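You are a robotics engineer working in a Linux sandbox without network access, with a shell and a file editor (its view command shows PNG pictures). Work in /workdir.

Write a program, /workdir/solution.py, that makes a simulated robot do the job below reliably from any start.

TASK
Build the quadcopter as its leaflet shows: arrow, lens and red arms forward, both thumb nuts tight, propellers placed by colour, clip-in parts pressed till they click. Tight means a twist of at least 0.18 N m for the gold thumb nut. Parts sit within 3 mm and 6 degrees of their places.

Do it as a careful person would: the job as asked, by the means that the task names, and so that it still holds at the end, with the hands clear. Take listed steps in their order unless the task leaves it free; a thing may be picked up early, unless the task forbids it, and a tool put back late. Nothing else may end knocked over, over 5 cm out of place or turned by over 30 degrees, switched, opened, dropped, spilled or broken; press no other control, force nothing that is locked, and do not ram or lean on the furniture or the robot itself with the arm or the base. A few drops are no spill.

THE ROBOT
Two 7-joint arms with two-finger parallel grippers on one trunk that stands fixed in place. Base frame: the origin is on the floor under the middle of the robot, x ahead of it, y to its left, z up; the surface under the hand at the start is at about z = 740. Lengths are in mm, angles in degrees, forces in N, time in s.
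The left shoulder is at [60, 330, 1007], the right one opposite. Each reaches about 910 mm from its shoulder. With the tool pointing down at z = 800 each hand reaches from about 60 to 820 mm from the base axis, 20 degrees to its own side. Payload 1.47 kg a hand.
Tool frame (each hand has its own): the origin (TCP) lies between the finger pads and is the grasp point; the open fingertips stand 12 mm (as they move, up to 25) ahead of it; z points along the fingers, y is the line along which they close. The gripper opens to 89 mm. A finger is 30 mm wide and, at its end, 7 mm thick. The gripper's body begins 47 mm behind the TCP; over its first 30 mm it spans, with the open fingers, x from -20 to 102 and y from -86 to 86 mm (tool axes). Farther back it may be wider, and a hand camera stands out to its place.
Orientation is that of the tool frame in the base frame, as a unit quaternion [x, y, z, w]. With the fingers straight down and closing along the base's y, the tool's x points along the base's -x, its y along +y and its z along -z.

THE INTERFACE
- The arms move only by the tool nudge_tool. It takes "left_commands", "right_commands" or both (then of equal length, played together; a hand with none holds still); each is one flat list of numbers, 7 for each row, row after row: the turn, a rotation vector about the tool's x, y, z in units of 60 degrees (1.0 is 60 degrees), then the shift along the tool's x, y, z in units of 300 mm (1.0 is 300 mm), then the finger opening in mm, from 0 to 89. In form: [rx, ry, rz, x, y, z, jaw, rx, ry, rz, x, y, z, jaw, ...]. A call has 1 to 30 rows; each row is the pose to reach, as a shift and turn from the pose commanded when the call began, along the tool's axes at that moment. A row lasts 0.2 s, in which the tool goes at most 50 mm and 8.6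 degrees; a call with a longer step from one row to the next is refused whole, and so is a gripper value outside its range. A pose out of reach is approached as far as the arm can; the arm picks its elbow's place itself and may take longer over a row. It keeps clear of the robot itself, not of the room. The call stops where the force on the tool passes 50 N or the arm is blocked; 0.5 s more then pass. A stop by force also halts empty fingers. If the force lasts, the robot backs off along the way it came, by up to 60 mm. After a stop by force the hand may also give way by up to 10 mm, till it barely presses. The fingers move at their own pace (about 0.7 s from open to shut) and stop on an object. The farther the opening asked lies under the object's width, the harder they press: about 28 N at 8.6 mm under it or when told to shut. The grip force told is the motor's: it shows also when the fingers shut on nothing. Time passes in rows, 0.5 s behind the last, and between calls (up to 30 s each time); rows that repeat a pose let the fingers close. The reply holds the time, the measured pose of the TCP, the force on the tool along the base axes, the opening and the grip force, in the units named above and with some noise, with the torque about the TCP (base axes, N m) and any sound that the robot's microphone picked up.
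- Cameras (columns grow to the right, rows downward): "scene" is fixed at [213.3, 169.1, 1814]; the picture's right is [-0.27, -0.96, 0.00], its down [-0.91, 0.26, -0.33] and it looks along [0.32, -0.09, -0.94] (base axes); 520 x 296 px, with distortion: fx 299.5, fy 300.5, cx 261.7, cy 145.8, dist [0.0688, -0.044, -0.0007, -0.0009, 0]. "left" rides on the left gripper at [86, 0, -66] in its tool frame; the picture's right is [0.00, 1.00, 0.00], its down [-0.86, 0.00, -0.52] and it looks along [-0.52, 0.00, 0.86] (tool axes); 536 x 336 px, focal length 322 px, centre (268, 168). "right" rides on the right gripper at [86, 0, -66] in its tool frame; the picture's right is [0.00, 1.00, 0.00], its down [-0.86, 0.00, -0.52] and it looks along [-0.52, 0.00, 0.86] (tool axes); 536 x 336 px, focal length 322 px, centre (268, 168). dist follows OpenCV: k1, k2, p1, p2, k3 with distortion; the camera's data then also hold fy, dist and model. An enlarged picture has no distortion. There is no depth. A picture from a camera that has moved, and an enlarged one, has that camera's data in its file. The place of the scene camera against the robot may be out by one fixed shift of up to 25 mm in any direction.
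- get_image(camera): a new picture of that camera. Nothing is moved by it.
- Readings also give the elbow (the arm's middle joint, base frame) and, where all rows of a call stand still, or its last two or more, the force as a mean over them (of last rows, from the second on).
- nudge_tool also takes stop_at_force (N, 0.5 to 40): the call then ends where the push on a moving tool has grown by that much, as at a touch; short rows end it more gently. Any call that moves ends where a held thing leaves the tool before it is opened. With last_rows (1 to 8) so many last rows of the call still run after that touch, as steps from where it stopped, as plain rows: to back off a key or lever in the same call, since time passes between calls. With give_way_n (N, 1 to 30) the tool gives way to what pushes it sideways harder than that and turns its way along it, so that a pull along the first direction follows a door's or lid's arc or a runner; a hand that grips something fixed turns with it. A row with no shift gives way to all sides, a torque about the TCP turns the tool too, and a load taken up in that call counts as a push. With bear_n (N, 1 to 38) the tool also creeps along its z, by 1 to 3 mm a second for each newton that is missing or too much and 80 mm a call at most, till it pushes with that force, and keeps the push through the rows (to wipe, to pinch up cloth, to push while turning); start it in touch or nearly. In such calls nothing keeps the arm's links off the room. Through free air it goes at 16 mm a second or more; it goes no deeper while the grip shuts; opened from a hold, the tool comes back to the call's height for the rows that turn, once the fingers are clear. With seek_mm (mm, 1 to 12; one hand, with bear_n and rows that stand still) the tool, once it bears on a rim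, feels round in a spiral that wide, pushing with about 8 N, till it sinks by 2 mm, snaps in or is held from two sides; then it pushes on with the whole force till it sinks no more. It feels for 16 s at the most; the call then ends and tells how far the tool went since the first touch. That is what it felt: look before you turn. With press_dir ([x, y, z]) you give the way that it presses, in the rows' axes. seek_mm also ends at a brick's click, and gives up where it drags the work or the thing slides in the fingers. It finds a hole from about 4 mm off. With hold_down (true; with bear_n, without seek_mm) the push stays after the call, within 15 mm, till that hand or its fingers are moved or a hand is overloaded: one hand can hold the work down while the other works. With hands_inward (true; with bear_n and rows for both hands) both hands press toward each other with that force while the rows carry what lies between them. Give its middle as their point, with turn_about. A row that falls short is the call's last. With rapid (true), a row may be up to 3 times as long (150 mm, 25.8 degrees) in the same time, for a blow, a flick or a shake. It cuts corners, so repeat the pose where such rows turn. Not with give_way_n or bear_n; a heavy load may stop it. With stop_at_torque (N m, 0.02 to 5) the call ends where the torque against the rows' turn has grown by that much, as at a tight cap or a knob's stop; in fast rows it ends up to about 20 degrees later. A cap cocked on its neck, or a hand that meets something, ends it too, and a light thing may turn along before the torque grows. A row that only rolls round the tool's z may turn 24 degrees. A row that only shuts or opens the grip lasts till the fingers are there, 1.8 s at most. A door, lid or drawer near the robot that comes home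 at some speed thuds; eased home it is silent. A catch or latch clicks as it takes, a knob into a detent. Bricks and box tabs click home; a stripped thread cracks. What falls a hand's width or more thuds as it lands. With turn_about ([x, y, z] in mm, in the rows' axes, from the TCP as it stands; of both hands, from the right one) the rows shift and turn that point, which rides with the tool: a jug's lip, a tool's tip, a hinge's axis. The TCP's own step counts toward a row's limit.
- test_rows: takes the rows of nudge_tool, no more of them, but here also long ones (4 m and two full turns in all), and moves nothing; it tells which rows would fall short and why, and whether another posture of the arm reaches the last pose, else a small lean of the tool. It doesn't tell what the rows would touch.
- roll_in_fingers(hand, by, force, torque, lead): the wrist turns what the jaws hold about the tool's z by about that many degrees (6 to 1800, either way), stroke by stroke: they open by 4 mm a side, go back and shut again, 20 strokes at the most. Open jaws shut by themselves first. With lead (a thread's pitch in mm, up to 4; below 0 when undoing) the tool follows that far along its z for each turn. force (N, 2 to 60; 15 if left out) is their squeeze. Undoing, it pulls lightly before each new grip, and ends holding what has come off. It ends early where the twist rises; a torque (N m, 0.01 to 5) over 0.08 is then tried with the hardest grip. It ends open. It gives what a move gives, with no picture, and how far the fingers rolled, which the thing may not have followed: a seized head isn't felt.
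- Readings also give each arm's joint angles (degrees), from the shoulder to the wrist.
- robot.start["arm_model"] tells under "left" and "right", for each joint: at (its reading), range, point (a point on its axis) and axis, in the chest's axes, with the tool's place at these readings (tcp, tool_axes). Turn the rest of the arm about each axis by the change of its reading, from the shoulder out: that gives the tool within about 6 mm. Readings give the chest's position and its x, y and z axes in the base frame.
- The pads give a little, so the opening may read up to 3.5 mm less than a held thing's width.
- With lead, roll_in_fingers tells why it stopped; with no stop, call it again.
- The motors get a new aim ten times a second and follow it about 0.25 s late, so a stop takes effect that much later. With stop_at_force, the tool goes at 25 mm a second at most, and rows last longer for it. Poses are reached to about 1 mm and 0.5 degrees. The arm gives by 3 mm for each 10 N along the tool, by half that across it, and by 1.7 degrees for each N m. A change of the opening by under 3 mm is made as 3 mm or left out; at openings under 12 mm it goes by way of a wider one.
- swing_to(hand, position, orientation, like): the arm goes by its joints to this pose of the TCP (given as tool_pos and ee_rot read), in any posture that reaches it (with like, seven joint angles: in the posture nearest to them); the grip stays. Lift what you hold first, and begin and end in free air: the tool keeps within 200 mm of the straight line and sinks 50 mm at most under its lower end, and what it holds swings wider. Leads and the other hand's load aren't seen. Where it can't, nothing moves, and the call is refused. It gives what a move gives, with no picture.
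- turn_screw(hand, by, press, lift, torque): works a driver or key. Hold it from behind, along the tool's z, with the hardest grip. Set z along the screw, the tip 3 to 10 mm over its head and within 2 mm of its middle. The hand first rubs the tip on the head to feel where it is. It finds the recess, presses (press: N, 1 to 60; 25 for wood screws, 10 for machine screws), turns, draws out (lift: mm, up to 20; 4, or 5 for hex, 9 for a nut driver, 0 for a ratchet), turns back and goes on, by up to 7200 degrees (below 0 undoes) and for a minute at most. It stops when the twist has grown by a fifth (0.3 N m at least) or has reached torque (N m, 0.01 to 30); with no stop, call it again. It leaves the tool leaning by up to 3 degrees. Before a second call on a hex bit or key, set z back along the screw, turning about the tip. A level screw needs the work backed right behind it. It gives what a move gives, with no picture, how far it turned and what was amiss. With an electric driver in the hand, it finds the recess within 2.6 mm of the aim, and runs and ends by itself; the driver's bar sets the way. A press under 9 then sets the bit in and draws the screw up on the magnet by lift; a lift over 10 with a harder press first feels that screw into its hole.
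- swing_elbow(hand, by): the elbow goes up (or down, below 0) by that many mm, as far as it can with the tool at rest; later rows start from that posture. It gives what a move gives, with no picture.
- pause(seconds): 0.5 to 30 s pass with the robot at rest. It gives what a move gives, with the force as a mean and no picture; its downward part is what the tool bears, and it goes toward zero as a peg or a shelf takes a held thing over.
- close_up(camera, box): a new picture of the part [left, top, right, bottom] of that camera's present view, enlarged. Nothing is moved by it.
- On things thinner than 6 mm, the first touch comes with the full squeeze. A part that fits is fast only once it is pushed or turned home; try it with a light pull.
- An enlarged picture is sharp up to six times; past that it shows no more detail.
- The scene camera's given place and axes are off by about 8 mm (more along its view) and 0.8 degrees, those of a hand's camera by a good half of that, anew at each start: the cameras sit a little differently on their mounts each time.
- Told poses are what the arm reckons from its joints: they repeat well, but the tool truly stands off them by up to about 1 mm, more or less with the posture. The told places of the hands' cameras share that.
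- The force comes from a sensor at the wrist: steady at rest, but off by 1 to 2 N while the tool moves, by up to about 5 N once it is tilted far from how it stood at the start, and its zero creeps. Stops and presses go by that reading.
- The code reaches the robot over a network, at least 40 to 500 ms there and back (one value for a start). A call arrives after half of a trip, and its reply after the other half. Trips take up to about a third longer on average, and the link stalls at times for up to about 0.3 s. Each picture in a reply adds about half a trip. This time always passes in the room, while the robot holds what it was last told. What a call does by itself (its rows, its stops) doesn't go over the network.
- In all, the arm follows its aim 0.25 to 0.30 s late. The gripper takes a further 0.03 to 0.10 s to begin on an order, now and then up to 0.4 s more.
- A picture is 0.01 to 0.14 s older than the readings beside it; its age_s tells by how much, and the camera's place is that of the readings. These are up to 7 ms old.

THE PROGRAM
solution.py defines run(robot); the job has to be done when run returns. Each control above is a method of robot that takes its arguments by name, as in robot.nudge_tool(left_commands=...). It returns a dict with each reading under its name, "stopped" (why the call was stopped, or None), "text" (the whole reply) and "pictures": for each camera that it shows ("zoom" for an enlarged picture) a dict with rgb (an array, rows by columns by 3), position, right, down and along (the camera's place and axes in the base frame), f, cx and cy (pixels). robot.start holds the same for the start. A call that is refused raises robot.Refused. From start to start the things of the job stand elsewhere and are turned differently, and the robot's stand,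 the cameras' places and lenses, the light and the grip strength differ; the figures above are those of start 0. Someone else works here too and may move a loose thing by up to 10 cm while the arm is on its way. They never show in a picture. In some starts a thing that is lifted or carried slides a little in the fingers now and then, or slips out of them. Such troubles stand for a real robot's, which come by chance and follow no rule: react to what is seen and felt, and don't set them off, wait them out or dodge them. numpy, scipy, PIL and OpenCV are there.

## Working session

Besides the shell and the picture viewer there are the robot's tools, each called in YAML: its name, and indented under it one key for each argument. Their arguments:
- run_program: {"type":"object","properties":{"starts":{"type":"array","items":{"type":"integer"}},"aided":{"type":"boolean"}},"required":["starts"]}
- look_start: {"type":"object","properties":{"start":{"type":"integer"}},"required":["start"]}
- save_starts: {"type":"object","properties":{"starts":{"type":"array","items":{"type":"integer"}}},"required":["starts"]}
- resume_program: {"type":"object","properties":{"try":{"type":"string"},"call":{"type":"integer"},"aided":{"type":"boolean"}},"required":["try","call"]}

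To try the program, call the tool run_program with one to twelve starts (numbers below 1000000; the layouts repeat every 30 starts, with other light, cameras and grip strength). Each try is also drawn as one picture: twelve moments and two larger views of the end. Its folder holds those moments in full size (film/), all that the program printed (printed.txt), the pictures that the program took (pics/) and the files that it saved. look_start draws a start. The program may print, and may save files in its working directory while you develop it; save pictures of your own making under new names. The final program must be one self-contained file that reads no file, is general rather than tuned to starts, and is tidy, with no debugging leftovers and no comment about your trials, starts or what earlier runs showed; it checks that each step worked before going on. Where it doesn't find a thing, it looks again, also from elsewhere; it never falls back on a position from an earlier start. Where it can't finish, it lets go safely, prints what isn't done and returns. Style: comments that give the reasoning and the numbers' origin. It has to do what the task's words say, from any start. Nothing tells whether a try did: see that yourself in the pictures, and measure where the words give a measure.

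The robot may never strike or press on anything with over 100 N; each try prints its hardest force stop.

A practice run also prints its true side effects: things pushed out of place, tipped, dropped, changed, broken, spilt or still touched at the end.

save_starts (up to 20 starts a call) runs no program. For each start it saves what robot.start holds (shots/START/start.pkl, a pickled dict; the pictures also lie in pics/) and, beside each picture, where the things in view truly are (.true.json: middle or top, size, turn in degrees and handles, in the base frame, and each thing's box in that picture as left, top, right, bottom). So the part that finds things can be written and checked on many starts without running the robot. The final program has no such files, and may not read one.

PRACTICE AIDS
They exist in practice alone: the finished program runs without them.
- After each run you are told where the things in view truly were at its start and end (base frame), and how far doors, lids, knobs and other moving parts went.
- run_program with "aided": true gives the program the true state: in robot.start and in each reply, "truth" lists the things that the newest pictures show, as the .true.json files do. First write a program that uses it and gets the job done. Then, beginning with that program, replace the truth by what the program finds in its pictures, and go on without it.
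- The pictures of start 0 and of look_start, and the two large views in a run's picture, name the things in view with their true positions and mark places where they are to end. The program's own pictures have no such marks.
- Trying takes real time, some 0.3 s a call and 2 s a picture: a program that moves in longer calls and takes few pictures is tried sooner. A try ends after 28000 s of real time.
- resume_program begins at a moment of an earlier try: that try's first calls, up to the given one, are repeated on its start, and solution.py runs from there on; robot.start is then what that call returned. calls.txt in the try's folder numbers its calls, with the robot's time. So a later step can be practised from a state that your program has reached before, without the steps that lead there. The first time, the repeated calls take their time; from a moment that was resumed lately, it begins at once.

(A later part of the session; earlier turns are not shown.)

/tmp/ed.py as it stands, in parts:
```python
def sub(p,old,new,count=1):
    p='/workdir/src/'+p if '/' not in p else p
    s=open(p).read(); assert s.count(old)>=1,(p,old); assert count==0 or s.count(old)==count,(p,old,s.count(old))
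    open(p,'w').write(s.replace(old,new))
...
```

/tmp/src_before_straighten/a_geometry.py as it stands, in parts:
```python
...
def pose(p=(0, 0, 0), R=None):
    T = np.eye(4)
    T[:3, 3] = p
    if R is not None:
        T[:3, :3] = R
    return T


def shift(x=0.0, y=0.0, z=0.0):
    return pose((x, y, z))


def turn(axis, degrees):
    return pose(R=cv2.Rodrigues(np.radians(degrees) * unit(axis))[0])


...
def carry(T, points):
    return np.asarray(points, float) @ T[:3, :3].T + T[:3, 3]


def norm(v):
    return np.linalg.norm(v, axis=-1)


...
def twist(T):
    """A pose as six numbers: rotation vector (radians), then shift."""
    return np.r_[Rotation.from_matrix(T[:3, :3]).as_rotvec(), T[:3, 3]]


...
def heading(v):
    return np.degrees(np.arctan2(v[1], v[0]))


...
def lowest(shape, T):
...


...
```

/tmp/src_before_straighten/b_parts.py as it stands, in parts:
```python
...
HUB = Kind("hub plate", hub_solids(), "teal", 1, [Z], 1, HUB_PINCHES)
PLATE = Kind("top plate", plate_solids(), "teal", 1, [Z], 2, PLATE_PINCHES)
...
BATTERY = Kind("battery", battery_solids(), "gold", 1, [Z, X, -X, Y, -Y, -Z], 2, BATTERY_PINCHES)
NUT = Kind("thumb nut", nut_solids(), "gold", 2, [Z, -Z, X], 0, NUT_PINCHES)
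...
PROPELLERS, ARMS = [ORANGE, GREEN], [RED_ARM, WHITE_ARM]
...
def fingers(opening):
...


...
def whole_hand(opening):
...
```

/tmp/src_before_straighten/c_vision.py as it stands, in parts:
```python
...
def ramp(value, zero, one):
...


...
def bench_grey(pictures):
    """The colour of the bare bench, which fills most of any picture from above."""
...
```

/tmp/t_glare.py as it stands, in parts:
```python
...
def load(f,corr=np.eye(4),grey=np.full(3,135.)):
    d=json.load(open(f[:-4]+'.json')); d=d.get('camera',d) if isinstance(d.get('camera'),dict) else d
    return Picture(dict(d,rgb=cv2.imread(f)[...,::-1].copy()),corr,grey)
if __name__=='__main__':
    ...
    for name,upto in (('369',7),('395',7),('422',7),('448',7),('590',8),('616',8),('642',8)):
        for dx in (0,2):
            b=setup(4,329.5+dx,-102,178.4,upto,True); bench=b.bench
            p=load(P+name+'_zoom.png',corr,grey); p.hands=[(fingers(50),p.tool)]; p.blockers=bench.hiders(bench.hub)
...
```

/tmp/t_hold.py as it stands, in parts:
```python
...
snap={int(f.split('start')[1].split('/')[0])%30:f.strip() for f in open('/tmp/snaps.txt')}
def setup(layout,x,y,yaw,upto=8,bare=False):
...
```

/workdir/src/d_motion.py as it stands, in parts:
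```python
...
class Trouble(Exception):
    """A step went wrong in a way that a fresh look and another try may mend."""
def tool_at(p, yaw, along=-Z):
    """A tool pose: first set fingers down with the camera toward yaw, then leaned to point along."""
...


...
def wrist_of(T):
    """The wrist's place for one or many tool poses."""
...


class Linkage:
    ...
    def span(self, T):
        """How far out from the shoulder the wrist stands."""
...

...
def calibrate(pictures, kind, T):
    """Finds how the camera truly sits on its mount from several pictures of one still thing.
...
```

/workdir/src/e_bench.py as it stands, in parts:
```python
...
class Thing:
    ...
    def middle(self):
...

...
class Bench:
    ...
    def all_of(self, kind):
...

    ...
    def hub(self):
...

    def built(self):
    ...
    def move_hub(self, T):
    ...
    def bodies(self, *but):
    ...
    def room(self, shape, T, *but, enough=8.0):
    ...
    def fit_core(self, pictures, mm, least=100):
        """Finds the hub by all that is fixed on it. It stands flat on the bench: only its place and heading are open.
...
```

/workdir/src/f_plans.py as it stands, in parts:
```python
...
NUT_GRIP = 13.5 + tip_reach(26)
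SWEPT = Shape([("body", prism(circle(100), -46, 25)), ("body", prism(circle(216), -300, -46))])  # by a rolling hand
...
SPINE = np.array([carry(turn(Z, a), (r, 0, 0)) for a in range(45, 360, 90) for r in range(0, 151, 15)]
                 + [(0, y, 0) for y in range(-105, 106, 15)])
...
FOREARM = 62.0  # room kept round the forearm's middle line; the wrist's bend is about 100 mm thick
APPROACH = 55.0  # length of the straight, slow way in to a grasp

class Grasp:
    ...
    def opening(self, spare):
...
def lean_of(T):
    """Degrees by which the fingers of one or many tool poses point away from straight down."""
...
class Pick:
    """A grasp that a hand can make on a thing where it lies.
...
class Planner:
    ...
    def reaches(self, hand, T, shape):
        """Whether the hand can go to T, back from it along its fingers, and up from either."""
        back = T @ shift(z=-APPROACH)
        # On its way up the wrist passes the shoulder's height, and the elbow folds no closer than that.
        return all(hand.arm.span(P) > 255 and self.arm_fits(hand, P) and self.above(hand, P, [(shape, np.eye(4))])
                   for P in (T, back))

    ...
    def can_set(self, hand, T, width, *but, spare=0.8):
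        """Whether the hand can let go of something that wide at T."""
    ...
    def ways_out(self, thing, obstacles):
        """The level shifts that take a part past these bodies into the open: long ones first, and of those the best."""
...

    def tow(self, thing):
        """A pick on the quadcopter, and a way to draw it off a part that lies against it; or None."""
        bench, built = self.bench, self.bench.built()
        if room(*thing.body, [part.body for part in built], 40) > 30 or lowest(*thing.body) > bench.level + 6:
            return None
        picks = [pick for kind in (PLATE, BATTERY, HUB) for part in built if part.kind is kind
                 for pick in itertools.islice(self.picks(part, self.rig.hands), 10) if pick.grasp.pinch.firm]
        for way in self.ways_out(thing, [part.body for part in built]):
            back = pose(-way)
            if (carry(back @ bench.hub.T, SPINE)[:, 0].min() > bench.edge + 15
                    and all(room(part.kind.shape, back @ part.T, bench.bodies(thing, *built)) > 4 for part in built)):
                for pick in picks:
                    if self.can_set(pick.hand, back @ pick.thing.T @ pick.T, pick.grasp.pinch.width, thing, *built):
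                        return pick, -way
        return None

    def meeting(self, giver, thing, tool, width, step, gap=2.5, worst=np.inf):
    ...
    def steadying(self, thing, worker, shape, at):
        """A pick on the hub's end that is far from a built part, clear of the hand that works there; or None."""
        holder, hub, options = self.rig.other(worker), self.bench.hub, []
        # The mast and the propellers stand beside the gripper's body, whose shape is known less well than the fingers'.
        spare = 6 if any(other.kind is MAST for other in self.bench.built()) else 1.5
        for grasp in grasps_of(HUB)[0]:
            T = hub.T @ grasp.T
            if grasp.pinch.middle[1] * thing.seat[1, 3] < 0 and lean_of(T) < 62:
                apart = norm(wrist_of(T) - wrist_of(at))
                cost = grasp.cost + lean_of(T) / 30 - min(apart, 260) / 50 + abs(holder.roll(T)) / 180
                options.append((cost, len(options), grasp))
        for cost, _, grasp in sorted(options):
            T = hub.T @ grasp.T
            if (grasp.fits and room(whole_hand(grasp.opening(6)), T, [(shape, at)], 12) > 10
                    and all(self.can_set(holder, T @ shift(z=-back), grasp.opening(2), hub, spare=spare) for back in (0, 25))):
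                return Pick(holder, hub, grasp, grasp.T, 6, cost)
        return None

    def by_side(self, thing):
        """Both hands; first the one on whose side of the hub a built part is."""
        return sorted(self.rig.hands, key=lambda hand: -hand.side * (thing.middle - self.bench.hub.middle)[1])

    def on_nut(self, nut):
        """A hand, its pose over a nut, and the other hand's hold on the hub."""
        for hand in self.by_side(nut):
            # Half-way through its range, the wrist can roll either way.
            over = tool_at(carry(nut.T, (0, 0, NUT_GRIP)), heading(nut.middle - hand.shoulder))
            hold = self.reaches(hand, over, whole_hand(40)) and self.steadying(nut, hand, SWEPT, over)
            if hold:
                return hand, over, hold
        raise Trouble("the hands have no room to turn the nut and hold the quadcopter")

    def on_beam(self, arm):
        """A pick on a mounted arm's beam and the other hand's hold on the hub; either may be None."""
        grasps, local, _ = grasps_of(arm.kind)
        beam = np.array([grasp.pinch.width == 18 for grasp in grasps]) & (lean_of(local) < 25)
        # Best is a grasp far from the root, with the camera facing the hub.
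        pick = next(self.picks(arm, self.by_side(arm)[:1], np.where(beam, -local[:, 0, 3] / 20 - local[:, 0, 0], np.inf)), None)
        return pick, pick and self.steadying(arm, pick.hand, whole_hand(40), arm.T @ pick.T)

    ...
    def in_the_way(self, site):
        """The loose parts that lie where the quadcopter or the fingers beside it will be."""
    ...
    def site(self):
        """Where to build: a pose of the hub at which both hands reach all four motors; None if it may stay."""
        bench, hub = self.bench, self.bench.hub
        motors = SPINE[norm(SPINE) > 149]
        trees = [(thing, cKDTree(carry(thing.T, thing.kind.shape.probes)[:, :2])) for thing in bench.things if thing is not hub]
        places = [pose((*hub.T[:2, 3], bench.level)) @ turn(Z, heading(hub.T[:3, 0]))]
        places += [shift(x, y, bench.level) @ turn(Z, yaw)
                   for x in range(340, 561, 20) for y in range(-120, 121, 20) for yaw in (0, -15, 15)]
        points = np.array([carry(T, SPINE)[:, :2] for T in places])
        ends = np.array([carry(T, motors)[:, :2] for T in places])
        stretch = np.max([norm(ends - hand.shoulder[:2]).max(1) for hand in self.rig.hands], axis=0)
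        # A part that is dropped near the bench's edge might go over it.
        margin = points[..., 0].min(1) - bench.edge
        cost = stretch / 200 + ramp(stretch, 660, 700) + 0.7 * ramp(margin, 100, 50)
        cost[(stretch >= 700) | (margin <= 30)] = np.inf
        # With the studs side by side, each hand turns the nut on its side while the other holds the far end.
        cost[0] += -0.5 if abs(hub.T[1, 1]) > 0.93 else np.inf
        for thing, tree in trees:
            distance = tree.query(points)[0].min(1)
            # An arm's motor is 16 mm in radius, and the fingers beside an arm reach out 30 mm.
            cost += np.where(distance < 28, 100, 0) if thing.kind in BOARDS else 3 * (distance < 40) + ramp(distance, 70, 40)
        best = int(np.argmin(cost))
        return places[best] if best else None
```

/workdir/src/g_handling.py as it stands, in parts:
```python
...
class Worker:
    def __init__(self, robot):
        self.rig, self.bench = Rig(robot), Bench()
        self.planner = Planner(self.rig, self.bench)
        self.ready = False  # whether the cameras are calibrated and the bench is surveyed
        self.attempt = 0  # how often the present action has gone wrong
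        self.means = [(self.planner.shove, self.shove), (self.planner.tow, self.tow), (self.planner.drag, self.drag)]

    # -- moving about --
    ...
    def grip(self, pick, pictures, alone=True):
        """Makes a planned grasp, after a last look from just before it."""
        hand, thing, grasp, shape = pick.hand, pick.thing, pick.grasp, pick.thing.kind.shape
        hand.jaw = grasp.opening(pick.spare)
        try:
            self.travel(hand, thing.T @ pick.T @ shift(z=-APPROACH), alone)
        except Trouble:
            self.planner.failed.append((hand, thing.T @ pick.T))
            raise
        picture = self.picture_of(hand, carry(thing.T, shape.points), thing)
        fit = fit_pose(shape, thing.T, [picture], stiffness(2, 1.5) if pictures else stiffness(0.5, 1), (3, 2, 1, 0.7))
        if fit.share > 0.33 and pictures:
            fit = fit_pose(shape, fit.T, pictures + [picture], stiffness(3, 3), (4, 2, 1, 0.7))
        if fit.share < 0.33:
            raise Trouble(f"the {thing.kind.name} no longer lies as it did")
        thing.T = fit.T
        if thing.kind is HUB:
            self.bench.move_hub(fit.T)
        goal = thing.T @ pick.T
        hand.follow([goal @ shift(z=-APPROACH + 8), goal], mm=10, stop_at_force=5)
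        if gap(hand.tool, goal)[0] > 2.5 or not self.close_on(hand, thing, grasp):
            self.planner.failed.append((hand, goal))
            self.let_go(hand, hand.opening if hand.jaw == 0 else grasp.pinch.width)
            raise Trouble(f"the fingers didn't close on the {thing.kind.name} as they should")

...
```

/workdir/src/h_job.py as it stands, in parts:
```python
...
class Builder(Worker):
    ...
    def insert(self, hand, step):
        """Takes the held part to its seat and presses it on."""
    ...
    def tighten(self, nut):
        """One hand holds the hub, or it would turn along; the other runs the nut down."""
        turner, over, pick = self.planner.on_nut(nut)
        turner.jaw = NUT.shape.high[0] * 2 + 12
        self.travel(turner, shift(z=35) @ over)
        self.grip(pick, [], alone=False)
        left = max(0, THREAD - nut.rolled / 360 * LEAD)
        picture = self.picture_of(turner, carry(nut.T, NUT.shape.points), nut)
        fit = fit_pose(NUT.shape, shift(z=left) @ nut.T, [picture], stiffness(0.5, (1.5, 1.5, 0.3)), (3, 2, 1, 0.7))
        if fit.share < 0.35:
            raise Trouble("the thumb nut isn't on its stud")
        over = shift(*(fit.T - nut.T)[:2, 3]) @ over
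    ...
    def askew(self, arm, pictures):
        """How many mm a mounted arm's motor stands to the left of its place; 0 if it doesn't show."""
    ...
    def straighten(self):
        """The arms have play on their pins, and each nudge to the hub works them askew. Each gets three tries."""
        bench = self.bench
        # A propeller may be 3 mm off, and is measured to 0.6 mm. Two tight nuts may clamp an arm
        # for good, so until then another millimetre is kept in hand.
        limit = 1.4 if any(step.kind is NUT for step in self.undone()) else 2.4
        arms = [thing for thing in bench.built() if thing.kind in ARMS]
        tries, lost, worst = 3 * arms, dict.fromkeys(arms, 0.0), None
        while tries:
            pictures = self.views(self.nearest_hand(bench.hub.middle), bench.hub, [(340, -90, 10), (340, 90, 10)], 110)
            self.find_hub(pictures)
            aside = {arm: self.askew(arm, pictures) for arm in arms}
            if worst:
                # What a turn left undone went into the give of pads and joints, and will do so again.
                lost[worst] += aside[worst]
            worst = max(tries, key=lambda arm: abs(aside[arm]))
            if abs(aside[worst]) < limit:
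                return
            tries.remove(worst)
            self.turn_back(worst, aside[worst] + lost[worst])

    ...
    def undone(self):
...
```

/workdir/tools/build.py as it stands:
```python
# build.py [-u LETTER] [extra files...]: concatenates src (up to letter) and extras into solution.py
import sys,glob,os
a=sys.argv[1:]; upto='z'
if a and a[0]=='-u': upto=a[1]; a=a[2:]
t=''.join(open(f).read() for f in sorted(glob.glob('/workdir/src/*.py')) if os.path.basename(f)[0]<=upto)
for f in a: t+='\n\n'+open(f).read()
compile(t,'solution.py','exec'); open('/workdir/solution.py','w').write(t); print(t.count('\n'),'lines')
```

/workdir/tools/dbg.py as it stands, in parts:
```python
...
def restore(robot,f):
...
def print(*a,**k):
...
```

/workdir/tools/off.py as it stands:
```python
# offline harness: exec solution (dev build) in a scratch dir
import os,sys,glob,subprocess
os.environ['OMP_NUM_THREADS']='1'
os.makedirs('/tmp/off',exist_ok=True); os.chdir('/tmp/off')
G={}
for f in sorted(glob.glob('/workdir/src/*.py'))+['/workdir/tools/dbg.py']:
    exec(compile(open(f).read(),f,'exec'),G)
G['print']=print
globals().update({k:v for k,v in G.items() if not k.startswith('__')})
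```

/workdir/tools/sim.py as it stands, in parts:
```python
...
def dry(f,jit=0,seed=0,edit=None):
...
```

```bash
cd /workdir; sed -i 's/    return Picture(dict(d,rgb=cv2.imread(f)\[...,::-1\].copy()),corr,grey)/    p=Picture(dict(d,rgb=cv2.imread(f)[...,::-1].copy()),corr,grey); p.n=0; return p/' /tmp/t_glare.py; cat >> /tmp/t_glare.py <<'EOF'
    grey=bench_grey([load(P+n+'.png') for n in ('012_right','015_right','017_right')])
    views=[load(P+n+'.png',grey=grey) for n in ('020_zoom','022_zoom','024_zoom','027_zoom','029_zoom')]
    corr,T,n=calibrate(views,HUB,shift(650,15.5,740)@turn(Z,-176)); print(n,T[:3,3],twist(corr))
    for names,upto in ((('329','338'),7),(('362','364'),7),(('414','416'),7),(('527','530'),8),(('555','557'),8),(('583','585'),8),(('660','662'),8),(('686','688'),8),(('711','713'),8),(('948','950'),15)):
        b=setup(4,329.5,-102,178.4,upto,True); bench=b.bench
        ps=[load(P+n+'_right.png',corr,grey) for n in names]
        for p in ps: p.hands=[(fingers(45),p.tool)]
        for _ in range(2): ok=bench.fit_core(ps,3)
        print(names,ok,bench.hub.T[:3,3].round(1),round(heading(bench.hub.T[:3,0]),2),[round(b.askew(a,ps),1) for a in bench.built() if a.kind in ARMS])
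EOF
python3 /tmp/t_glare.py 2>&1 | grep -v "^ *[0-9]* *\(fit\|ASKEW\|calib\)" | tail -n 32
```

```text
{"position": [338.4, -17.9, 918.7], "right": [-0.9999, 0.0152, 0.0006], "down": [0.0153, 0.9997, 0.0161], "along": [-0.0003, 0.0161, -0.9999], "f": 449.0, "cx": 268.0, "cy": 234.5, "age_s": 0.018}
5 [650.8  17.4 739.5] [ 0.  -0.  -0.   1.7 -8.9  3.5]
369 hub only 0.02 [ 329.5 -102.3  738.7] core False [ 329.5 -102.   738.7] 178.4
369 hub only 0.02 [ 331.3 -102.5  738.7] core False [ 331.5 -102.   738.7] 178.4
395 hub only 0.02 [ 329.5 -101.9  738.7] core False [ 329.5 -102.   738.7] 178.4
395 hub only 0.04 [ 331.2 -102.3  738.8] core False [ 331.5 -102.   738.7] 178.4
422 hub only 0.01 [ 329.5 -102.5  738.7] core False [ 329.5 -102.   738.7] 178.4
422 hub only 0.29 [ 333.1 -101.4  738.8] core True [ 335.1 -101.1  739.8] 179.02
448 hub only 0.03 [ 329.2 -101.7  738.8] core False [ 329.5 -102.   738.7] 178.4
448 hub only 0.27 [ 333.1 -101.3  738.8] core True [ 335.1 -101.1  739.6] 178.99
590 hub only 0.02 [ 329.6 -101.9  738.7] core False [ 329.5 -102.   738.7] 178.4
590 hub only 0.05 [ 331.2 -102.6  738.8] core False [ 331.5 -102.   738.7] 178.4
616 hub only 0.05 [ 329.7 -101.6  738.7] core False [ 329.5 -102.   738.7] 178.4
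616 hub only 0.02 [ 331.2 -102.3  738.8] core False [ 331.5 -102.   738.7] 178.4
642 hub only 0.03 [ 329.7 -102.1  738.7] core False [ 329.5 -102.   738.7] 178.4
642 hub only 0.04 [ 331.8 -101.9  738.7] core False [ 331.5 -102.   738.7] 178.4
5 [650.1  17.7 737.6] [-0.  -0.   0.  -3.4  0.9 -1.8]
('329', '338') False [ 329.5 -102.   738.7] 178.4 [0.0, 0.0, 0.0, 0.0]
('362', '364') False [ 329.5 -102.   738.7] 178.4 [0.0, 0.0, np.float64(-0.9), np.float64(-4.1)]
('414', '416') True [ 334.3 -100.2  739.1] 179.14 [np.float64(2.1), np.float64(0.8), np.float64(-0.8), np.float64(-0.8)]
('527', '530') True [ 333.4 -100.   739. ] 179.53 [np.float64(3.1), np.float64(1.5), np.float64(5.0), np.float64(2.2)]
('555', '557') True [ 334.8 -100.5  738.7] 179.31 [np.float64(2.7), np.float64(1.3), np.float64(3.8), np.float64(2.0)]
('583', '585') False [ 329.5 -102.   738.7] 178.4 [0.0, 0.0, np.float64(-0.9), np.float64(-2.7)]
('660', '662') False [ 329.5 -102.   738.7] 178.4 [np.float64(5.9), 0.0, np.float64(0.3), np.float64(-1.8)]
('686', '688') True [ 333.8 -100.5  738.3] 178.21 [np.float64(3.3), np.float64(1.2), np.float64(1.8), np.float64(2.1)]
('711', '713') True [330.9 -99.8 738.4] 177.17 [np.float64(3.1), np.float64(1.0), np.float64(1.4), np.float64(1.8)]
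('948', '950') True [ 330.3 -100.   736.8] 178.54 [np.float64(2.5), np.float64(1.3), np.float64(1.5), np.float64(0.2)]
```

```bash
cd /workdir; python3 - <<'EOF'
s=open('/tmp/t_glare.py').read()
s=s[:s.index("    grey=bench_grey([load(P+n+'.png') for n in ('012_right'")]
s=s.replace("for dx in (0,2):","for dx in (0,1.5):").replace("b=setup(4,329.5+dx,-102,178.4,upto,True)","b=setup(4,334.5+dx,-101,179.1,upto,True)")
open('/tmp/t_glare2.py','w').write(s)
EOF
python3 /tmp/t_glare2.py 2>&1 | tail -n 14
```

```text
369 hub only 0.32 [ 335.9 -101.8  738.7] core True [ 336.9 -101.6  739.6] 178.98
369 hub only 0.32 [ 336.4 -101.8  738.8] core True [ 336.9 -101.6  739.6] 178.99
395 hub only 0.31 [ 335.8 -101.9  738.9] core True [ 336.8 -101.7  739.7] 178.99
395 hub only 0.33 [ 336.4 -101.9  738.9] core True [ 336.8 -101.7  739.7] 178.99
422 hub only 0.32 [ 334.7 -101.3  738.8] core True [ 335.1 -101.1  739.9] 179.02
422 hub only 0.32 [ 335.1 -101.4  738.8] core True [ 335.1 -101.1  739.9] 179.03
448 hub only 0.31 [ 334.7 -101.3  738.9] core True [ 335.2 -101.1  739.6] 179.02
448 hub only 0.32 [ 335.1 -101.4  738.8] core True [ 335.2 -101.1  739.6] 179.02
590 hub only 0.34 [ 336.1 -102.   738.9] core True [ 336.9 -101.7  739.5] 178.83
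590 hub only 0.36 [ 336.5 -102.   738.9] core True [ 336.9 -101.7  739.5] 178.83
616 hub only 0.35 [ 336.1 -102.   738.9] core True [ 337.1 -101.8  739.7] 178.86
616 hub only 0.35 [ 336.6 -102.   738.9] core True [ 337.1 -101.8  739.6] 178.89
642 hub only 0.35 [ 335.8 -101.8  739. ] core True [ 336.7 -101.6  739.6] 178.87
642 hub only 0.36 [ 336.3 -101.8  739. ] core True [ 336.7 -101.6  739.6] 178.87
```

```bash
cd /workdir; cp -r src /tmp/src_039; python3 - <<'EOF'
import sys; sys.path.insert(0,'tools')
from ed import sub
F='src/f_plans.py'
sub(F,'''    def tow(self, thing):
        """A pick on the quadcopter, and a way to draw it off a part that lies against it; or None."""
        bench, built = self.bench, self.bench.built()
        if room(*thing.body, [part.body for part in built], 40) > 30 or lowest(*thing.body) > bench.level + 6:
            return None
        picks = [pick for kind in (PLATE, BATTERY, HUB) for part in built if part.kind is kind
                 for pick in itertools.islice(self.picks(part, self.rig.hands), 10) if pick.grasp.pinch.firm]
        for way in self.ways_out(thing, [part.body for part in built]):
            back = pose(-way)
            if (carry(back @ bench.hub.T, SPINE)[:, 0].min() > bench.edge + 15
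                    and all(room(part.kind.shape, back @ part.T, bench.bodies(thing, *built)) > 4 for part in built)):
                for pick in picks:
                    if self.can_set(pick.hand, back @ pick.thing.T @ pick.T, pick.grasp.pinch.width, thing, *built):
                        return pick, -way
        return None
''','''    def towing(self, ways, *but):
        """A pick on the quadcopter, and the first of these level shifts by which that can draw it; or None."""
        bench, built = self.bench, self.bench.built()
        picks = [pick for kind in (PLATE, BATTERY, HUB) for part in built if part.kind is kind
                 for pick in itertools.islice(self.picks(part, self.rig.hands), 10) if pick.grasp.pinch.firm]
        for way in ways:
            moved = pose(way)
            if (carry(moved @ bench.hub.T, SPINE)[:, 0].min() > bench.edge + 15
                    and all(room(part.kind.shape, moved @ part.T, bench.bodies(*but, *built)) > 4 for part in built)):
                for pick in picks:
                    if self.can_set(pick.hand, moved @ pick.thing.T @ pick.T, pick.grasp.pinch.width, *but, *built):
                        return pick, way
        return None

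    def tow(self, thing):
        """How to draw the quadcopter off a part that lies against it; or None."""
        built = [part.body for part in self.bench.built()]
        if room(*thing.body, built, 40) > 30 or lowest(*thing.body) > self.bench.level + 6:
            return None
        return self.towing([-way for way in self.ways_out(thing, built)], thing)

    def elbow_room(self, T):
        """How near to a shoulder a wrist comes when it holds an end of the hub at T.

        The hand leans out by 23 degrees to let the other one pass, so its wrist is 200 mm from the hub's middle.
        """
        wrists = carry(T, [(0, 200, 0), (0, -200, 0)])
        return min(norm((wrists - hand.shoulder)[:, :2]).min() for hand in self.rig.hands)

    def tow_out(self):
        """How to draw the quadcopter to where the hands are less cramped; or None."""
        ways = [carry(turn(Z, angle), length * X) for length in (40, 25) for angle in range(0, 360, 15)]
        return self.towing(sorted(ways, key=lambda way: -self.elbow_room(pose(way) @ self.bench.hub.T)))
''')
sub(F,'''            T = hub.T @ grasp.T
            if (grasp.fits and room(whole_hand(grasp.opening(6)), T, [(shape, at)], 12) > 10
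                    and all(self.can_set(holder, T @ shift(z=-back), grasp.opening(2), hub, spare=spare) for back in (0, 25))):
                return Pick(holder, hub, grasp, grasp.T, 6, cost)
''','''            T, opened = hub.T @ grasp.T, whole_hand(grasp.opening(6))
            if (grasp.fits and all(who is not holder or norm(wrist_of(T) - wrist_of(old)) > 20 for who, old in self.failed)
                    and room(opened, T, [(shape, at)], 12) > 10 and self.can_set(holder, T, grasp.opening(2), hub, spare=spare)
                    and self.bench.room(opened, T @ shift(z=-25), hub, enough=spare + 1) > spare):
                return Pick(holder, hub, grasp, grasp.T, 6, cost)
''')
sub(F,'''    def by_side(self, thing):
        """Both hands; first the one on whose side of the hub a built part is."""
        return sorted(self.rig.hands, key=lambda hand: -hand.side * (thing.middle - self.bench.hub.middle)[1])

    def on_nut(self, nut):
        """A hand, its pose over a nut, and the other hand's hold on the hub."""
        for hand in self.by_side(nut):
            # Half-way through its range, the wrist can roll either way.
            over = tool_at(carry(nut.T, (0, 0, NUT_GRIP)), heading(nut.middle - hand.shoulder))
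            hold = self.reaches(hand, over, whole_hand(40)) and self.steadying(nut, hand, SWEPT, over)
            if hold:
                return hand, over, hold
        raise Trouble("the hands have no room to turn the nut and hold the quadcopter")
''','''    def hand_for(self, thing):
        """The hand on whose side of the hub a built part is. With the other one there, the arms would cross."""
        return self.rig.left if thing.middle[1] > self.bench.hub.middle[1] else self.rig.right

    def on_nut(self, nut):
        """A hand, its pose over a nut, and the other hand's hold on the hub; or None."""
        hand = self.hand_for(nut)
        # Half-way through its range, the wrist can roll either way.
        over = tool_at(carry(nut.T, (0, 0, NUT_GRIP)), heading(nut.middle - hand.shoulder))
        hold = self.reaches(hand, over, whole_hand(40)) and self.steadying(nut, hand, SWEPT, over)
        return (hand, over, hold) if hold else None
''')
sub(F,"self.picks(arm, self.by_side(arm)[:1], np","self.picks(arm, [self.hand_for(arm)], np")
sub(F,'''        cost[(stretch >= 700) | (margin <= 30)] = np.inf
''','''        cost += 2 * ramp(np.array([self.elbow_room(T) for T in places]), 280, 255)
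        cost[(stretch >= 700) | (margin <= 30)] = np.inf
''')
G='src/g_handling.py'
sub(G,'''        self.means = [(self.planner.shove, self.shove), (self.planner.tow, self.tow), (self.planner.drag, self.drag)]
''','''        self.means = [(self.planner.shove, self.shove), (self.planner.tow, self.tow), (self.planner.drag, self.drag)]
''')
sub(G,'''        if fit.share < 0.33:
            raise Trouble(f"the {thing.kind.name} no longer lies as it did")
        thing.T = fit.T
        if thing.kind is HUB:
            self.bench.move_hub(fit.T)
''','''        if fit.share > 0.33:
            thing.T = fit.T
            if thing.kind is HUB:
                self.bench.move_hub(fit.T)
        # Glare can make the black hub as bright as the bench; then all that is fixed on it has to tell its place.
        elif thing.seat is None or not self.bench.fit_core([picture], 2):
            raise Trouble(f"the {thing.kind.name} no longer lies as it did")
''')
H='src/h_job.py'
sub(H,'''        turner, over, pick = self.planner.on_nut(nut)
''','''        plan = self.planner.on_nut(nut)
        towing = plan is None and self.planner.tow_out()
        if towing:
            self.tow(nut, *towing)
            plan = self.planner.on_nut(nut)
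        if plan is None:
            raise Trouble("the hands have no room to turn the nut and hold the quadcopter")
        turner, over, pick = plan
''')
EOF
grep -n "by_side" src/*.py tools/*.py; grep -n "def tow" -A10 src/g_handling.py; grep -n "self.means\|action(thing" src/g_handling.py
cat > /tmp/t_grid.py <<'EOF'
import sys; sys.path.insert(0,'/workdir/tools'); sys.path.insert(0,'/tmp')
from t_hold import *
def one(layout,x,y,yaw):
    b=setup(layout,x,y,yaw,8,True); p=b.planner; b.bench.leaflets=[]
    r=[p.on_nut(n) for n in b.bench.all_of(NUT)]
    return '%3.0f%s'%(p.elbow_room(b.bench.hub.T),''.join('%d'%round(lean_of(b.bench.hub.T@q[2].T)/7.5) if q else '-' for q in r))
if __name__=='__main__':
    import multiprocessing as mp
    with mp.Pool(2) as P:
        for yaw in (165,180,-15):
            print(yaw)
            for x in (325,345,365,440,560):
                print(x,' '.join(P.starmap(one,[(1,x,y,yaw) for y in (-120,-90,-60,0,60,120)])),flush=True)
EOF
time python3 /tmp/t_grid.py
```

```text
302:    def tow(self, thing, pick, way):
303-        """Slides the quadcopter away from a part."""
304-        hand = pick.hand
305-        self.grip(pick, [])
306-        held = inv(hand.tool) @ self.bench.hub.T
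307-        hand.follow([pose(way) @ hand.tool], mm=4, stop_at_force=15)
308-        self.bench.move_hub(hand.tool @ held)
309-        self.let_go(hand, pick.grasp.pinch.width)
310-        self.find_hub(self.views(hand, self.bench.hub, [(300, 0, 18)]), 4)
311-
312-    def work_loose(self, thing):
24:        self.means = [(self.planner.shove, self.shove), (self.planner.tow, self.tow), (self.planner.drag, self.drag)]
314:        for means in self.means:
319:                self.means.append(self.means.pop(self.means.index(means)))
320:                action(thing, *plan)
165
325 2143- 2183- 2273- 2533- 29033 31733
345 2343- 2383- 2463- 27033 30533 33733
365 2543- 2573- 26533 28833 32133 35733
440 32933 33233 33733 35633 38333 41733
560 44933 45133 45533 46933 49033 51733
180
325 26533 26833 27433 29533 27433 26533
345 28533 28833 29333 31333 29433 28533
365 30533 30833 31333 33233 31333 30533
440 38033 38233 38633 40233 38733 38033
560 50033 50233 50533 51733 50533 50033
-15
325 214-3 218-3 227-3 253-3 29033 31733
345 234-3 238-3 246-3 27033 30533 33733
365 254-3 257-3 26533 28833 32133 35733
440 32933 33233 33733 35633 38333 41733
560 44933 45133 45533 46933 49033 51733
real	0m13.630s
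user	0m25.419s
sys	0m0.123s
```

```bash
cd /workdir; python3 - <<'EOF'
import sys; sys.path.insert(0,'tools')
from ed import sub
F='src/f_plans.py'
sub(F,'''        cost += 2 * ramp(np.array([self.elbow_room(T) for T in places]), 280, 255)
        cost[(stretch >= 700) | (margin <= 30)] = np.inf
''','''        # The hub may wander by 15 mm in the course of the work, and the elbows still have to fold.
        folded = np.array([self.elbow_room(T) for T in places]) < FOLD + 18
        cost[(stretch >= 700) | (margin <= 30) | folded] = np.inf
''')
sub(F,'''        # On its way up the wrist passes the shoulder's height, and the elbow folds no closer than that.
        return all(hand.arm.span(P) > 255 and''','''        return all(hand.arm.span(P) > FOLD and''')
sub(F,'''APPROACH = 55.0 ''','''FOLD = 255.0  # on its way up the wrist passes the shoulder's height, where the elbow folds no closer than this
APPROACH = 55.0 ''')
sub('src/g_handling.py','"""Slides the quadcopter away from a part."""','"""Slides the quadcopter along the bench, so that the hands can get at that thing."""')
sub('src/h_job.py','''        # A propeller may be 3 mm off, and is measured to 0.6 mm. Two tight nuts may clamp an arm
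        # for good, so until then another millimetre is kept in hand.
        limit = 1.4 if any(step.kind is NUT for step in self.undone()) else 2.4
''','''        # A propeller may be 3 mm off, and is measured to 0.6 mm. Half a millimetre more is kept in hand
        # until the propellers are on, and another until both nuts are tight and may clamp an arm for good.
        limit = 2.4 - 0.5 * bool(self.undone()) - 0.5 * any(step.kind is NUT for step in self.undone())
''')
EOF
cat > /tmp/t_site.py <<'EOF'
import sys; sys.path.insert(0,'/workdir/tools'); sys.path.insert(0,'/tmp')
from t_hold import *
for l in sorted(snap):
    b=restore(None,'/workdir/'+snap[l]); p=b.planner; out=[]
    for F in (0,255.):
        G['FOLD']=F; s=p.site(); s=b.bench.hub.T if s is None else s
        out.append('(%3.0f %4.0f %4.0f) e%.0f way%d'%(s[0,3],s[1,3],heading(s[:3,0]),p.elbow_room(s),len(p.in_the_way(s))))
    print(l,out[0],'' if out[0]==out[1] else '-> '+out[1])
EOF
python3 /tmp/t_site.py; time python3 tools/sim.py $(cat /tmp/snaps.txt) | cut -c1-230
```

```text
0 (340    0    0) e308 way0 
1 (360  -60  -15) e260 way1 -> (340 -100    0) e282 way1
2 (400  -80    0) e343 way0 
3 (400   40    0) e352 way0 
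4 (340 -100    0) e281 way0 
5 (360  -20  -15) e274 way1 
6 (440  -60   15) e383 way0 
7 (360   20  -15) e294 way0 
8 (340  -60    0) e288 way0 
9 (340   60    0) e289 way1 
10 (340  -60    0) e289 way1 
11 (400  -20    0) e357 way0 
12 (420   20    0) e376 way0 
13 (340 -100    0) e282 way0 
14 (420   20   15) e330 way1 
15 (400  100    0) e341 way1 
16 (420  -20    0) e376 way0 
17 (360   80  -15) e329 way0 
18 (420  -40   15) e355 way0 
19 (400  -20  -15) e311 way0 
20 (400    0    0) e364 way0 
21 (440    0    0) e402 way0 
22 (420  -40  -15) e323 way0 
23 (340    0    0) e309 way0 
24 (340   20    0) e301 way0 
25 (420    0    0) e383 way0 
26 (360   40  -15) e305 way0 
27 (420  -20    0) e376 way0 
28 (340    0    0) e308 way0 
29 (420   40   15) e323 way0 
ok start69 887s cpu16 : came put plat put cont arm arm arm arm plat nut nut batt mast put GPS mast(r w44 l45 c3.6) came prop prop HANDOVER put prop prop prop
ok start101 857s cpu15 : plat put cont arm arm arm arm plat nut HANDOVER nut HANDOVER batt GPS mast(l w44 l66 c3.1) came prop prop HANDOVER prop prop
ok start115 870s cpu11 : plat put cont arm arm arm arm plat nut nut HANDOVER batt GPS mast(r w44 l67 c4.0) came put came prop prop prop green propeller(r w16 l1 c5.4) put prop
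ok start90 811s cpu9 : plat put cont arm arm arm arm plat nut nut batt mast put GPS mast(l w44 l52 c3.5) came prop prop prop prop
ok start92 869s cpu18 : plat put cont arm arm arm arm HANDOVER plat nut nut batt GPS mast(r w44 l60 c4.7) came put came prop prop prop prop HANDOVER put prop
ok start93 864s cpu17 : plat put cont arm arm arm arm top plate(l w75 l21 c4.1) nut nut batt mast put GPS mast(l w44 l60 c3.5) came HANDOVER put came prop prop prop prop
ok start97 902s cpu12 : plat put cont put cont arm arm arm arm plat put plat nut nut batt mast put GPS mast(r w44 l60 c3.2) came prop prop HANDOVER prop prop
ok start102 857s cpu11 : plat put cont arm arm arm arm plat put plat nut nut battery(r w34 l23 c4.0) GPS mast(r w8 l47 c4.6 sp3) put GPS mast(r w44 l67 c3.1) came prop prop prop prop
ok start106 884s cpu16 : plat put cont arm arm arm arm plat nut nut battery(r w68 l42 c4.0 sp5) put batt mast put GPS mast(r w44 l52 c3.2) came put came prop prop prop prop
ok start125 889s cpu15 : prop put plat put cont arm arm arm arm top plate(l w41 l39 c4.0) put plat nut nut batt mast put GPS mast(r w44 l52 c3.7) came put came prop prop prop prop
ok start138 916s cpu14 : plat put cont arm arm arm arm top plate(l w75 l25 c5.7) put plat nut nut batt GPS mast(r w8 l46 c4.2) put GPS mast(r w44 l68 c3.3) nose camera(r w26 l51 c6.4 sk24) put came prop prop prop prop HANDOVER
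ok start121 910s cpu12 : cont put plat put cont arm arm arm arm plat nut nut battery(r w68 l50 c3.5) put batt mast put GPS mast(r w44 l68 c3.3) came prop put prop prop prop prop
ok start124 836s cpu10 : plat put cont arm arm arm arm plat nut nut batt put batt GPS mast(r w44 l61 c3.3) came prop prop prop prop
ok start126 882s cpu12 : plat put cont arm arm arm arm HANDOVER plat nut nut batt put batt mast put GPS mast(l w44 l45 c3.3) came prop prop prop prop
ok start128 861s cpu13 : plat put cont arm arm arm arm plat nut nut HANDOVER batt mast put GPS mast(l w44 l45 c3.6) came prop prop prop prop
ok start130 850s cpu9 : prop put plat put cont arm arm arm arm plat nut nut batt mast put GPS mast(r w44 l60 c3.4) came orange propeller(r w16 l23 c4.1) prop prop prop
ok start133 821s cpu12 : plat put cont arm arm arm arm plat nut nut batt put batt GPS mast(r w44 l47 c4.7) came prop orange propeller(l w16 l19 c4.7) prop prop
ok start134 862s cpu9 : batt put plat put cont arm arm arm arm top plate(l w75 l34 c7.2 sp5) put plat nut nut batt mast put GPS mast(r w44 l68 c3.4) came prop prop prop prop
ok start135 850s cpu8 : arm put plat put cont arm arm arm arm top plate(l w75 l34 c6.0) put plat nut nut batt GPS mast(l w44 l60 c3.1) came prop prop prop prop
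ok start137 807s cpu8 : plat put cont arm arm arm arm plat nut nut batt mast put GPS mast(r w44 l68 c3.2) came prop prop prop prop
ok start139 793s cpu7 : plat put cont arm arm arm arm plat nut nut batt GPS mast(r w44 l58 c2.8) came prop prop prop prop
ok start140 847s cpu8 : plat put cont arm arm arm arm plat put plat nut nut batt put batt GPS mast(r w44 l50 c3.7) came prop prop prop prop
ok start141 858s cpu9 : plat put cont arm arm arm arm put arm plat nut nut battery(r w68 l15 c4.7) mast put GPS mast(l w44 l68 c3.4) came prop prop prop prop
ok start142 829s cpu7 : plat put flight controller(r w32 l20 c5.0) arm arm arm arm plat put plat nut nut batt mast came prop prop prop prop
ok start143 839s cpu10 : plat put cont arm arm arm arm top plate(l w75 l25 c5.5) put plat nut nut batt mast put GPS mast(r w44 l68 c3.2) came prop prop prop prop
ok start144 803s cpu9 : plat put cont arm arm arm arm plat nut nut batt mast came prop prop prop prop
ok start146 847s cpu10 : plat put cont arm arm arm arm plat nut nut batt mast put GPS mast(r w44 l60 c3.2) came prop prop HANDOVER prop prop
ok start147 873s cpu8 : plat put cont arm arm arm arm plat nut nut put nut batt put batt GPS mast(r w44 l59 c3.1) nose camera(r w32 l43 c4.1) put came prop prop prop prop
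ok start148 878s cpu10 : plat put cont arm arm arm arm plat put plat nut nut batt mast put GPS mast(r w44 l68 c3.2) came prop orange propeller(r w16 l1 c5.4) put prop prop prop
ok start149 863s cpu12 : plat put flight controller(r w32 l31 c4.5 sp3) put cont arm arm arm arm plat nut nut batt mast put GPS mast(r w44 l60 c3.1) came prop prop prop green propeller(r w16 l11 c8.5) put prop
real	2m58.088s
user	5m38.909s
sys	0m0.292s
```

```bash
cd /workdir; cat > /tmp/t_tow.py <<'EOF'
import sys; sys.path.insert(0,'/workdir/tools')
from sim import *
snap={int(f.split('start')[1].split('/')[0])%30:f.strip() for f in open('/tmp/snaps.txt')}
def go(l,x,y,yaw):
    def edit(b,rng): b.planner.site=lambda:shift(x,y,b.bench.level)@turn(Z,yaw)
    return dry('/workdir/'+snap[l],edit=edit)
if __name__=='__main__':
    import multiprocessing as mp
    with mp.Pool(2) as P:
        for r in P.starmap(go,[(1,360,-60,-15),(1,345,-70,-15),(4,335,-90,-15),(8,330,-60,-15)]): builtins.print(r[:260])
EOF
python3 /tmp/t_tow.py; python3 tools/build.py; python3 tools/lint.py; cd /tmp/chk; python3 -c "exec(open('/workdir/solution.py').read()); print('ok')"; diff /tmp/solution_039.py /workdir/solution.py | grep -c '^[<>]'
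```

```text
ok start121 885s cpu18 : cont put plat put cont arm arm arm arm plat nut nut TOW battery(r w68 l50 c3.5) put batt mast put GPS mast(r w44 l68 c3.3) came prop prop prop prop
ok start121 886s cpu18 : cont put plat put cont arm arm arm arm plat nut nut TOW battery(r w68 l50 c3.5) put batt mast put GPS mast(r w44 l68 c3.3) came prop prop prop prop
ok start124 845s cpu10 : plat put cont arm arm arm arm plat nut nut TOW batt put batt GPS mast(l w44 l46 c3.3) came prop prop prop prop
ok start128 859s cpu12 : plat put cont arm arm arm arm plat nut nut HANDOVER TOW batt mast put GPS mast(r w44 l68 c3.3) came prop prop prop prop
2692 lines
unused ['run']
ok
102
```

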